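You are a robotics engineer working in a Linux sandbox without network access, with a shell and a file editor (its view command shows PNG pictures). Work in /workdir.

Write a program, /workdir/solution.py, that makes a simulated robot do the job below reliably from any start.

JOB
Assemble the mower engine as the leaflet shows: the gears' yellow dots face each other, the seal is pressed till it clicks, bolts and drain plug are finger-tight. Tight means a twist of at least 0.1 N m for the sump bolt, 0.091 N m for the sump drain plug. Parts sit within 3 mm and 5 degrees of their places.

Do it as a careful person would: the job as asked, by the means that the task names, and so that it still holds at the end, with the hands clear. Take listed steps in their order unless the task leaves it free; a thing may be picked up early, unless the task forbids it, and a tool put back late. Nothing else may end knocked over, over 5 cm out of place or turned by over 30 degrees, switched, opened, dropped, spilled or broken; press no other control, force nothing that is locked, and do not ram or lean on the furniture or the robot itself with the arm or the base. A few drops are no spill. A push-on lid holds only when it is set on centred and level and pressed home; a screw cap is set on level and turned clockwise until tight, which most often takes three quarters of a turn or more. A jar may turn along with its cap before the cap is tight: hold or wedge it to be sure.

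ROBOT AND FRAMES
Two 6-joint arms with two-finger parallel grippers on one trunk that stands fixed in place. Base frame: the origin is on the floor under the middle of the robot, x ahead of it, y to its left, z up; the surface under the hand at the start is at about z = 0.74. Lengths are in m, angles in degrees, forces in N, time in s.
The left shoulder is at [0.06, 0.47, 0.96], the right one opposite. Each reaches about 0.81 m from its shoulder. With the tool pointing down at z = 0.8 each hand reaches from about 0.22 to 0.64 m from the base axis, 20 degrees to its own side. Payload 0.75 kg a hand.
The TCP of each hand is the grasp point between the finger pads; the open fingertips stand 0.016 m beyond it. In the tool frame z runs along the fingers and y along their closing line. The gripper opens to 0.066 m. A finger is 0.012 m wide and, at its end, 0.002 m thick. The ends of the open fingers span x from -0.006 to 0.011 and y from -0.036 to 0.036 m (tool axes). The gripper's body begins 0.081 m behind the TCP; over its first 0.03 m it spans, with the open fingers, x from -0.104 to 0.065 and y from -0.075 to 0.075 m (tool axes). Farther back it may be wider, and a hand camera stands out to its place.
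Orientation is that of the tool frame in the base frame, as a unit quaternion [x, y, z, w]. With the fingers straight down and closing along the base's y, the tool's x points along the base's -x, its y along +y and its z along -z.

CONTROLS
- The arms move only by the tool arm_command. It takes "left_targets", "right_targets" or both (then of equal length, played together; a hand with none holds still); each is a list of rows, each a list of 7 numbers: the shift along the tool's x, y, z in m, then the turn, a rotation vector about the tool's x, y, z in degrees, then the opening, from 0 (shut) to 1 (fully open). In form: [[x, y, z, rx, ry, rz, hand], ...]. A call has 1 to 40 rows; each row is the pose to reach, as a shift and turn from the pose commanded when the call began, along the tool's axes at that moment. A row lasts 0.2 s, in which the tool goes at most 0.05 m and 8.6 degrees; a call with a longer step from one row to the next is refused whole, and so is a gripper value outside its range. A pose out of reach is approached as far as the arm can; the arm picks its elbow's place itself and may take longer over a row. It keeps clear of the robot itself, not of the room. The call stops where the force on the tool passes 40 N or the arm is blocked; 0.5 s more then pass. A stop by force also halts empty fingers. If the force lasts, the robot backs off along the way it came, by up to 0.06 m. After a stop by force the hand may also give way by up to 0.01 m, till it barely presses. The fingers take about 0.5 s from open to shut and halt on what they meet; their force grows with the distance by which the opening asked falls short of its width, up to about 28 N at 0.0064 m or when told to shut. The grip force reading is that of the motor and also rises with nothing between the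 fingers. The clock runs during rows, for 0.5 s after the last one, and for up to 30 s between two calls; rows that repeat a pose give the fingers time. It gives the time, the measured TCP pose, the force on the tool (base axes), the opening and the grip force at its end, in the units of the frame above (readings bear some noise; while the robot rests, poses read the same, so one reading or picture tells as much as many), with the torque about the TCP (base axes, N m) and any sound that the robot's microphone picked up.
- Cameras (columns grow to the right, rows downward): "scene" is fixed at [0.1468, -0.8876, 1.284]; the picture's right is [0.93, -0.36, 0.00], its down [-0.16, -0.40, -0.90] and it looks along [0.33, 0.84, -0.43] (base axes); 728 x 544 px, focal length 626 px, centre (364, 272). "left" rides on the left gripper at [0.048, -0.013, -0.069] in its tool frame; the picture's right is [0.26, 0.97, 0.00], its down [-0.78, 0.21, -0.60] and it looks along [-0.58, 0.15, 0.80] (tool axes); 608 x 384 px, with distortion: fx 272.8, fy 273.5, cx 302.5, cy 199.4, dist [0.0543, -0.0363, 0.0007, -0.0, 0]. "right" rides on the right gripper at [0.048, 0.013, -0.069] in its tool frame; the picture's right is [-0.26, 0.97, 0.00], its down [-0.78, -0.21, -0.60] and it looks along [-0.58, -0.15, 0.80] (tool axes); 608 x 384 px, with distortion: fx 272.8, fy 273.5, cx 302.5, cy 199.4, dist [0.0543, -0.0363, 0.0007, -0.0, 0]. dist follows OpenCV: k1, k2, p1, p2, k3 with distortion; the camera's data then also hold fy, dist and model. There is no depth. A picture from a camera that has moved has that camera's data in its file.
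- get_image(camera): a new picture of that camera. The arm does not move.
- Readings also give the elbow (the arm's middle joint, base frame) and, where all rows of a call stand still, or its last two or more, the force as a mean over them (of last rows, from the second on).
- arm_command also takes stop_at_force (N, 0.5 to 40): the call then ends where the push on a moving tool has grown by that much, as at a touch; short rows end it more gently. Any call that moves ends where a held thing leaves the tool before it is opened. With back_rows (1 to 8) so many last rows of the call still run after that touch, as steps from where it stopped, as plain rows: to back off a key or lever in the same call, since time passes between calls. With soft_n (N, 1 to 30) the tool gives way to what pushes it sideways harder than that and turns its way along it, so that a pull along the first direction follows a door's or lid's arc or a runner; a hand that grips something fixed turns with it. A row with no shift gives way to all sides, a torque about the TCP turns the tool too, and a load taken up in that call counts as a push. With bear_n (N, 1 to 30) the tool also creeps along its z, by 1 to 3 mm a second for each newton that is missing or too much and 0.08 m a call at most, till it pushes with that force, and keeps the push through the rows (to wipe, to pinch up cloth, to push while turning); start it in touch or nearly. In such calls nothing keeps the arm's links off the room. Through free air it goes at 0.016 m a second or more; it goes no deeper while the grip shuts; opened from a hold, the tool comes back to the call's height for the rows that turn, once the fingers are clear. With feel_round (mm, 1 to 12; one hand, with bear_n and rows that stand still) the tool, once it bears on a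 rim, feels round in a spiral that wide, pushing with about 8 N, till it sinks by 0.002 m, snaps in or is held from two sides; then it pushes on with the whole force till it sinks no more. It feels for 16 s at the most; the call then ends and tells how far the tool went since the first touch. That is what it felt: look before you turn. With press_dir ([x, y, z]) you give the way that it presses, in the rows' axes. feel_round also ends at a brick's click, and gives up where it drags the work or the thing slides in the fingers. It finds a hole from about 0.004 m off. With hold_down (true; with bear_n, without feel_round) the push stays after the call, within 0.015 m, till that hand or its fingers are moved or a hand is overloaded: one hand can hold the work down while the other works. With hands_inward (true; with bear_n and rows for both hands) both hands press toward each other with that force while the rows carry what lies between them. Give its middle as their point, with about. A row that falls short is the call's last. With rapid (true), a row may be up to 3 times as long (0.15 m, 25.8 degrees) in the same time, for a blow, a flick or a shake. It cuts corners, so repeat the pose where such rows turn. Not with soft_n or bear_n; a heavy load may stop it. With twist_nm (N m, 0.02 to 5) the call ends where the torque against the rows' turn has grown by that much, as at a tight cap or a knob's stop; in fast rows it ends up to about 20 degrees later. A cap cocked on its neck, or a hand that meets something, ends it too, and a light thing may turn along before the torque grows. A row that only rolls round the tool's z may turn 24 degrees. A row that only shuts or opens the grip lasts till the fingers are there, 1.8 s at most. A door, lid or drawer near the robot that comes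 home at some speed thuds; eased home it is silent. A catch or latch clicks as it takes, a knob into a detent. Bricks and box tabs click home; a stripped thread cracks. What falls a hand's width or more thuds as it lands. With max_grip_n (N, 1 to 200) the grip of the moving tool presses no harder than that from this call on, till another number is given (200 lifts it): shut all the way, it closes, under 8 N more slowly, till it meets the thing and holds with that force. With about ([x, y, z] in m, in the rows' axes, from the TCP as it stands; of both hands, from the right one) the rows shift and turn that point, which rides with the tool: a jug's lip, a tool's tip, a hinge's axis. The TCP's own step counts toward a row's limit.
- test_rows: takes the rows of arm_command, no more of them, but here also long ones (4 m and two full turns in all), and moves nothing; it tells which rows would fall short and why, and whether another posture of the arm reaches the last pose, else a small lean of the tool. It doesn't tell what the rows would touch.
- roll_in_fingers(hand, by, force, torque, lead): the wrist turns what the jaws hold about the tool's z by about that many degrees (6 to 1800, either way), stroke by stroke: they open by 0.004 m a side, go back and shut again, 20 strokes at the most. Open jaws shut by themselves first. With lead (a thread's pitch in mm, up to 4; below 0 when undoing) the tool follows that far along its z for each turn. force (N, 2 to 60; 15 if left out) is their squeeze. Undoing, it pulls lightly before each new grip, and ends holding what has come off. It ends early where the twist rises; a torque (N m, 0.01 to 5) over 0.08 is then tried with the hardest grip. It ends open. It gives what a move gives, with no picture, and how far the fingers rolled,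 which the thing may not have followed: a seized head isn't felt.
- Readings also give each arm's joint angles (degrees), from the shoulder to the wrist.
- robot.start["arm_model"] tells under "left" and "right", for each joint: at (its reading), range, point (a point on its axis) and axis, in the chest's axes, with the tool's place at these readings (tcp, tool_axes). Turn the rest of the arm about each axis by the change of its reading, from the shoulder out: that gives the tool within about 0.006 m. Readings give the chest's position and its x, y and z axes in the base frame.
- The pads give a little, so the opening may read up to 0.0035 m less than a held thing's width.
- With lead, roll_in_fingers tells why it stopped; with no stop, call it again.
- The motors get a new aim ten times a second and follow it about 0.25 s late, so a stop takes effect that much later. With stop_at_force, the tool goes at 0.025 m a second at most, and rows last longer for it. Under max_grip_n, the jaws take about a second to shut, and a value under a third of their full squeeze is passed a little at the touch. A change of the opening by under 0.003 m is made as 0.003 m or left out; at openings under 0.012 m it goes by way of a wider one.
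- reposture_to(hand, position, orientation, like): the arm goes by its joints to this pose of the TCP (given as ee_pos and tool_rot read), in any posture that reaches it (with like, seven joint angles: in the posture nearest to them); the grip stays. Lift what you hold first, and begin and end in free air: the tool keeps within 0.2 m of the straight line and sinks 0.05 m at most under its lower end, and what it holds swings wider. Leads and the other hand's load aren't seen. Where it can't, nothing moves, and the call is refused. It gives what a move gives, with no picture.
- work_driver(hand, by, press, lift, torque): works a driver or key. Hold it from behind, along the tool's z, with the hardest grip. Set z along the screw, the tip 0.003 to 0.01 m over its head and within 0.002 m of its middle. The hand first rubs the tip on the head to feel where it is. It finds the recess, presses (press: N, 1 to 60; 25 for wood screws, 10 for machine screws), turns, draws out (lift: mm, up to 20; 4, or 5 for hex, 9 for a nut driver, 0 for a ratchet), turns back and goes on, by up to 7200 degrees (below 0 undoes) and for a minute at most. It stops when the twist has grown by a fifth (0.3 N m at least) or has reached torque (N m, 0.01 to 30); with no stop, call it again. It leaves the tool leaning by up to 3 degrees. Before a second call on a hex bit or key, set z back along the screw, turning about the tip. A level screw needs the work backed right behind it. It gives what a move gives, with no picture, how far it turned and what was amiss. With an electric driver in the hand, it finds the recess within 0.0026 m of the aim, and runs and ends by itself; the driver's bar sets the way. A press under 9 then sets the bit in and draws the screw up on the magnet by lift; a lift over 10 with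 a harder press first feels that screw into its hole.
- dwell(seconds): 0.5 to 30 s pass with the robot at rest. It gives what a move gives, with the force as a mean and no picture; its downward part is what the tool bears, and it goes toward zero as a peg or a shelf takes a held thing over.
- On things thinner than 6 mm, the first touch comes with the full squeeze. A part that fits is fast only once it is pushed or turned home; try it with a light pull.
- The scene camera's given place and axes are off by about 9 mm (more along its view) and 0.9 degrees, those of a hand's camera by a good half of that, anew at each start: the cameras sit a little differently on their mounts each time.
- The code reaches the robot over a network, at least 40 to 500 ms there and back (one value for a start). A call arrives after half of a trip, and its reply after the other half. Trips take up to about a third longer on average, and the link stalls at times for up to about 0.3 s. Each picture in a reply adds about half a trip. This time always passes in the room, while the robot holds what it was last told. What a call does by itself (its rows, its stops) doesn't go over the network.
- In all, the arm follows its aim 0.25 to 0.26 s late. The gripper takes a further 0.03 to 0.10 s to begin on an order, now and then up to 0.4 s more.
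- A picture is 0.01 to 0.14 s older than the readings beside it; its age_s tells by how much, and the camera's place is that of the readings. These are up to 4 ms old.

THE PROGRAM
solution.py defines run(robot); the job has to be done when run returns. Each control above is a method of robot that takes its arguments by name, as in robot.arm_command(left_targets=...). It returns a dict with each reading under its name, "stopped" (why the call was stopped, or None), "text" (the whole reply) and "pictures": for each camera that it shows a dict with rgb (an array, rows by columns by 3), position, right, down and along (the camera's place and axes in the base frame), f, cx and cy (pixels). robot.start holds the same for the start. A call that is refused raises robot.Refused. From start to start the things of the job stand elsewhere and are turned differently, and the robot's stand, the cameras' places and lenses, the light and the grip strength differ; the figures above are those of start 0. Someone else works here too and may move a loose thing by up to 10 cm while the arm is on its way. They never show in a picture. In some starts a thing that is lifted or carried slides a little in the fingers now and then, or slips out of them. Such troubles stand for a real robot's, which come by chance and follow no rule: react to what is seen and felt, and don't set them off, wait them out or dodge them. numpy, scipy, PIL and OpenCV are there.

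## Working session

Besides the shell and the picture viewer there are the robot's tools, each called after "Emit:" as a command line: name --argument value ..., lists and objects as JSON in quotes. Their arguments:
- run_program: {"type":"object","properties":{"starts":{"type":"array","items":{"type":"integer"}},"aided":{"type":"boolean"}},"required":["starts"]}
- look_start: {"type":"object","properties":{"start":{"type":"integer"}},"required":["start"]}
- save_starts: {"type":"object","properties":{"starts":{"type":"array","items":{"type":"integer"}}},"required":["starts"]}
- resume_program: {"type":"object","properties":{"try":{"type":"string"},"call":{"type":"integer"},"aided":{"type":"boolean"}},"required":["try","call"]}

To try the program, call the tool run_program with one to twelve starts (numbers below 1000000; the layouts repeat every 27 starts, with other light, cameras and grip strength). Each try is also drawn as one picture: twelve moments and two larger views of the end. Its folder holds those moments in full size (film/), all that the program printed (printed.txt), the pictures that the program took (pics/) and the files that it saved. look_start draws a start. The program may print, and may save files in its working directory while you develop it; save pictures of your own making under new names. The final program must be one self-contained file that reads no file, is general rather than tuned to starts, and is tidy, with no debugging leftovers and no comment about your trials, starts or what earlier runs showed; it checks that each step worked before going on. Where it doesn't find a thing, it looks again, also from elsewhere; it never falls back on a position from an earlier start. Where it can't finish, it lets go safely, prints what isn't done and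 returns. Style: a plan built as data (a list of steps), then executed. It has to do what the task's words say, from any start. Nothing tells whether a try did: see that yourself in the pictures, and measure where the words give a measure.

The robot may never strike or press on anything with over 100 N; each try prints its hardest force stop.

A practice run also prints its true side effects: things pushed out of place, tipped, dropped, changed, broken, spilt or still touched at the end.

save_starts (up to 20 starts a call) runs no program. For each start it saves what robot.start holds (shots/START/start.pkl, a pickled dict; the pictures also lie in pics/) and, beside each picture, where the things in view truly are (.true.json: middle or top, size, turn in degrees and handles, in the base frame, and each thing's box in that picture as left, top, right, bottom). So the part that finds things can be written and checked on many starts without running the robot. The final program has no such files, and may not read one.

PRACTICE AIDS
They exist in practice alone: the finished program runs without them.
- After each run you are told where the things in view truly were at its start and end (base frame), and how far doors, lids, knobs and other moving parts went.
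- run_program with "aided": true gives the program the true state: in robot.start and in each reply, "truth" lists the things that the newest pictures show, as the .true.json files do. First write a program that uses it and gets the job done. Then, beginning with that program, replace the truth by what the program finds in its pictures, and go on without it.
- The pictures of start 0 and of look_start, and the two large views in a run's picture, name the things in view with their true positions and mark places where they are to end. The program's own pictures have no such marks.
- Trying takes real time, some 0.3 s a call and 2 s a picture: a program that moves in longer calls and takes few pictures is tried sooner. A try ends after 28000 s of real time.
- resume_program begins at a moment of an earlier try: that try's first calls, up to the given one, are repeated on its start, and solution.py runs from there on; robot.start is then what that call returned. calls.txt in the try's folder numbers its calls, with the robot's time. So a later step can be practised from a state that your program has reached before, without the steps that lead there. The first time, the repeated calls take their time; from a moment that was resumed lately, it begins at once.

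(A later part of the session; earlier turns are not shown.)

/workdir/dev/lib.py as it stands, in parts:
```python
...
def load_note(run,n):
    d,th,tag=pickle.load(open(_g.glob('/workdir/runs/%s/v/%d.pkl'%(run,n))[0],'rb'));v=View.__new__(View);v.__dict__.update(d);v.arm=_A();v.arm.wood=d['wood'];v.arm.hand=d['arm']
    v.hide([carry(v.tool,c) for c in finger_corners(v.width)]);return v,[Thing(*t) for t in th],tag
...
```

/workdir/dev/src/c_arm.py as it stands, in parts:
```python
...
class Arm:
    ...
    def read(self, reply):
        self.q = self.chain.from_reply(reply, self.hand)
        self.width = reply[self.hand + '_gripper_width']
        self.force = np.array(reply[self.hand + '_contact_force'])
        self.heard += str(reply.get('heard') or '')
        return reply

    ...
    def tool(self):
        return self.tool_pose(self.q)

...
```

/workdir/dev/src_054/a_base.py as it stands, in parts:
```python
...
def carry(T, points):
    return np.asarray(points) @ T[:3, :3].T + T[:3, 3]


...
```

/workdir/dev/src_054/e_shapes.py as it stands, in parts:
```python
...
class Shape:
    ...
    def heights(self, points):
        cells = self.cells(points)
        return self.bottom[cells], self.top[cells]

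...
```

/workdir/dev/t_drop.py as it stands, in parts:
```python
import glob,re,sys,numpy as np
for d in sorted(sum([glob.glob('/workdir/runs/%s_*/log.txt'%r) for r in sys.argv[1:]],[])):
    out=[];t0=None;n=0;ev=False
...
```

View /workdir/v/a.png

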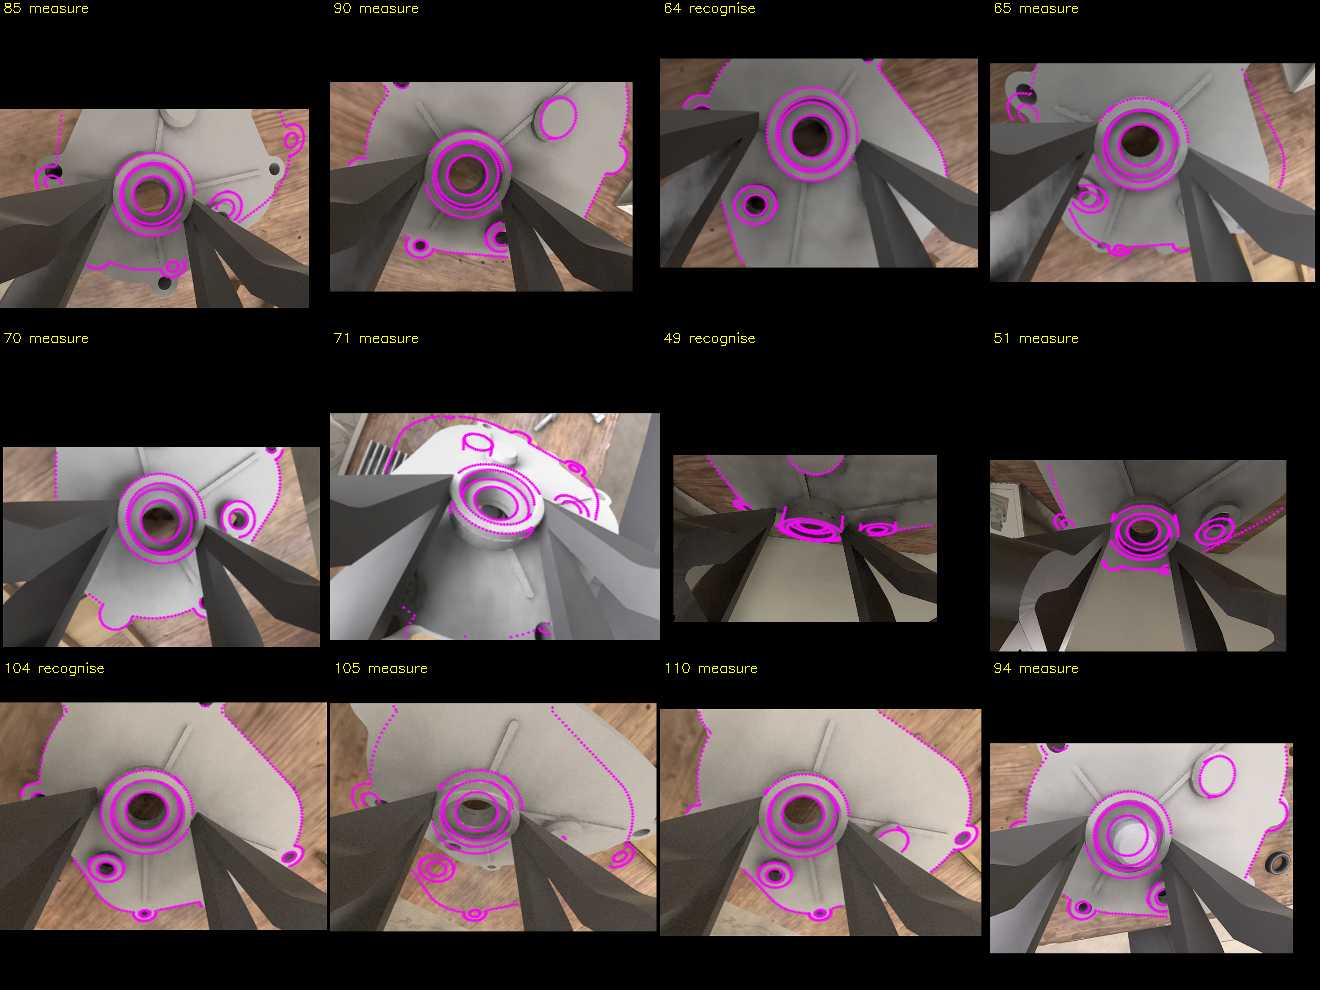

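```bash
cd /workdir/dev; cat > t_cov.py <<'X'
from lib import *
import glob,re
sh=SHAPES['cover'];xs,ys=np.meshgrid(np.arange(-110,110.),np.arange(-110,110.));P=np.c_[xs.ravel(),ys.ravel(),np.zeros(xs.size)];b,t=sh.heights(P);w=np.where(np.isfinite(t)&(t>b),t-b,0);com=(P*w[:,None]).sum(0)/w.sum();print('com',com)
com=np.r_[com[:2],14]*MM
for d in sorted(sum([glob.glob('/workdir/runs/%s_*'%r) for r in sys.argv[1:]],[])):
    if not glob.glob(d+'/log.txt'): continue
    L=open(d+'/log.txt').read().split('\n')
    for i,l in enumerate(L):
        if ' shut ' in l and 'recognise cover' in L[i-1]:
            try: v,th,_=load_note(d.split('/')[-1],int(L[i-1].split('#')[1]))
            except Exception: continue
            c=carry(th[0].T,com)-carry(v.tool,PAD);ax=v.tool[:3,1];lever=np.cross(ax,c)[2]
            rest=[x for x in L[i+1:i+130]];k=next((j for j,x in enumerate(rest) if 'measure cover' in x),0);ms=[x for x in rest if 'measure cover' in x][:2]
            print(d[-11:],'lever %4.0f slant %2.0f f %s hauls %2d'%(lever/MM,np.arccos(-v.tool[2,2])/DEG,l.split()[4],sum('haul' in x for x in rest[:k])),*[re.sub(r'.*\[\S+ \S+ \S+ (.*)\] (\S+) (\S+).*',r'| \1 s\2',m) for m in ms])
X
python t_cov.py 027 040 041 053 055; grep -n "class View" -A32 src/b_camera.py | head -60
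```

```text
com [  3.24 -26.47   0.  ]
/027_start4 lever   27 slant 20 f [-0.3 hauls  0 | 0.2 -4.3 -0.8 s0.95 | -0.1 -0.1 -0.0 s0.97
/040_start3 lever   13 slant 19 f 33.00 hauls 40 | -0.2 -0.8 0.0 s0.91 | -0.0 -0.1 0.0 s0.95
/040_start3 lever   13 slant 20 f 32.80 hauls 37 | -0.5 -0.9 -0.2 s0.92 | -0.1 -0.1 -0.0 s0.94
/040_start4 lever  -24 slant 20 f 32.90 hauls  0 | -0.0 1.9 -0.8 s0.79 | 0.1 0.6 -0.3 s0.89
/041_start3 lever   14 slant 20 f 33.30 hauls 38 | -0.5 -1.3 -0.5 s0.90 | -0.1 -0.1 0.0 s0.97
053_start29 lever  -24 slant 40 f 33.10 hauls 36 | 0.3 0.3 -0.6 s1.00 | 0.0 0.0 -0.0 s1.02
053_start29 lever  -25 slant 40 f 33.30 hauls 37 | -0.2 2.4 -0.1 s1.03 | -0.0 0.0 -0.1 s1.03
053_start34 lever   17 slant 11 f 32.90 hauls 29 | -0.4 1.3 -0.1 s0.46 | -0.1 0.9 -0.5 s0.47
053_start34 lever   20 slant  9 f 32.90 hauls 37 | -0.1 -1.8 -0.4 s0.86 | 0.1 -4.4 -0.1 s0.90
055_start19 lever  -15 slant 10 f 33.00 hauls  7 | -0.2 0.1 -0.3 s0.26 | -0.2 0.1 0.0 s0.29
055_start19 lever  -10 slant  9 f 32.90 hauls 27 | -0.0 0.5 -0.1 s0.90 | 0.1 2.9 -0.5 s0.93
/055_start2 lever  -24 slant 40 f 32.60 hauls 35 | -0.6 1.2 -0.7 s0.94 | 0.1 0.0 0.0 s0.91
055_start43 lever   -4 slant  0 f 33.50 hauls  0 | -0.0 0.0 0.0 s0.91 | -0.2 -0.1 -0.0 s1.00
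055_start45 lever  -24 slant 40 f 30.40 hauls 47 | 0.3 2.2 -0.7 s1.01 | 0.0 0.0 0.0 s0.94
055_start45 lever  -24 slant 40 f 30.70 hauls 47 | 0.4 1.5 -0.2 s1.01 | 0.0 0.0 -0.0 s0.97
055_start45 lever  -24 slant 40 f 30.90 hauls 53 | 0.3 1.4 -0.3 s1.02 | 0.0 0.0 -0.0 s0.97
055_start45 lever  -25 slant 40 f 30.90 hauls 54 | 0.8 1.7 -0.7 s1.01 | 0.0 0.0 -0.0 s0.97
055_start45 lever  -25 slant 40 f 31.40 hauls 54 | -0.0 3.8 -0.6 s1.01 | 0.0 0.1 0.0 s0.96
055_start45 lever  -24 slant 40 f 30.90 hauls 55 | 0.3 1.8 -0.4 s1.01 | 0.1 0.2 0.0 s0.94
055_start45 lever  -25 slant 39 f 30.90 hauls 55 | -0.2 4.5 -0.3 s0.98 | 0.0 0.1 0.0 s0.92
055_start48 lever   25 slant 20 f 28.10 hauls 51 | -0.3 -1.5 0.1 s0.43 | -0.3 -1.6 0.1 s0.44
055_start48 lever   11 slant 21 f 28.20 hauls 55 | 0.1 -1.0 -0.2 s0.87 | 0.0 -0.1 -0.0 s0.91
055_start48 lever  -21 slant  9 f 28.00 hauls  0 | -0.3 -0.3 -0.3 s0.34 | -0.5 16.0 -1.0 s0.62
055_start49 lever  -22 slant 20 f 33.10 hauls  0 | -0.2 15.0 -2.1 s0.85 | -1.1 20.2 -0.1 s0.72
055_start49 lever  -24 slant 20 f 32.70 hauls  0 | 0.1 1.0 -0.4 s0.86 | -0.1 -0.0 0.0 s0.91
055_start50 lever  -19 slant 30 f 31.60 hauls  5 | -0.4 23.1 0.2 s0.59 | -0.1 -0.2 0.0 s0.57
055_start50 lever   27 slant 20 f 32.10 hauls  0 | 0.6 -17.3 -3.1 s0.89 | -0.2 -34.0 0.1 s0.53
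055_start52 lever   28 slant 40 f 33.20 hauls 89 | -0.5 0.8 -0.1 s0.34 | -0.5 -26.1 -0.5 s0.53
3:class View:
4-    """A picture with its camera's lens and pose."""
5-
6-    def __init__(self, picture):
7-        self.rgb = np.ascontiguousarray(picture['rgb'], np.uint8)
8-        u, _, vt = np.linalg.svd(np.c_[picture['right'], picture['down'], picture['along']])
9-        self.T = pose(picture['position'], u @ vt)
10-        self.focal = np.array([picture['f'], picture.get('fy', picture['f'])], float) * 1.0027
11-        self.centre = np.array([picture['cx'] - 0.5, picture['cy']], float)
12-        self.dist = np.array(picture.get('dist', np.zeros(5)), float)
13-        self.arm = self.q = self.tool = self.width = self.hidden = None
14-
15-    @property
16-    def eye(self):
17-        return self.T[:3, 3]
18-
19-    def project(self, points):
20-        c = (points - self.eye) @ self.T[:3, :3]
21-        z = np.maximum(c[..., 2], 1e-4)
22-        x, y = np.clip(c[..., 0] / z, -6, 6), np.clip(c[..., 1] / z, -6, 6)
23-        k1, k2, p1, p2, _ = self.dist
24-        r2 = np.minimum(x * x + y * y, 2.2)
25-        k = 1 + r2 * (k1 + k2 * r2)
26-        return np.stack([x * k + 2 * p1 * x * y + p2 * (r2 + 2 * x * x),
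27-                         y * k + 2 * p2 * x * y + p1 * (r2 + 2 * y * y)], -1) * self.focal + self.centre
28-
29-    def hide(self, bodies, margin=3):
30-        """Marks the pixels that these convex bodies, given by their corners, cover."""
31-        self.hidden = np.zeros(self.rgb.shape[:2], np.uint8)
32-        for corners in bodies:
33-            between = corners[:, None, None] + (corners[None] - corners[:, None])[:, :, None] * np.linspace(0, 1, 7)[:, None]
34-            ahead = between[(between - self.eye) @ self.T[:3, 2] > 0.01]
35-            cv2.fillConvexPoly(self.hidden, cv2.convexHull(np.round(self.project(ahead)).astype(np.int32)), 1)
```

```bash
cd /workdir; wc dev/src/*.py
```

```text
   206   1094   7742 dev/src/a_base.py
   189   1339   9752 dev/src/b_camera.py
   287   1823  14457 dev/src/c_arm.py
    16    135    943 dev/src/d_survey.py
   266   1664  13316 dev/src/e_shapes.py
   185   1226   9321 dev/src/f_fit.py
   301   2267  17039 dev/src/g_find.py
   163   1461   9998 dev/src/h_room.py
   105    717   5855 dev/src/i_plan.py
   601   3692  31066 dev/src/j_shop.py
  2319  15418 119489 total
```

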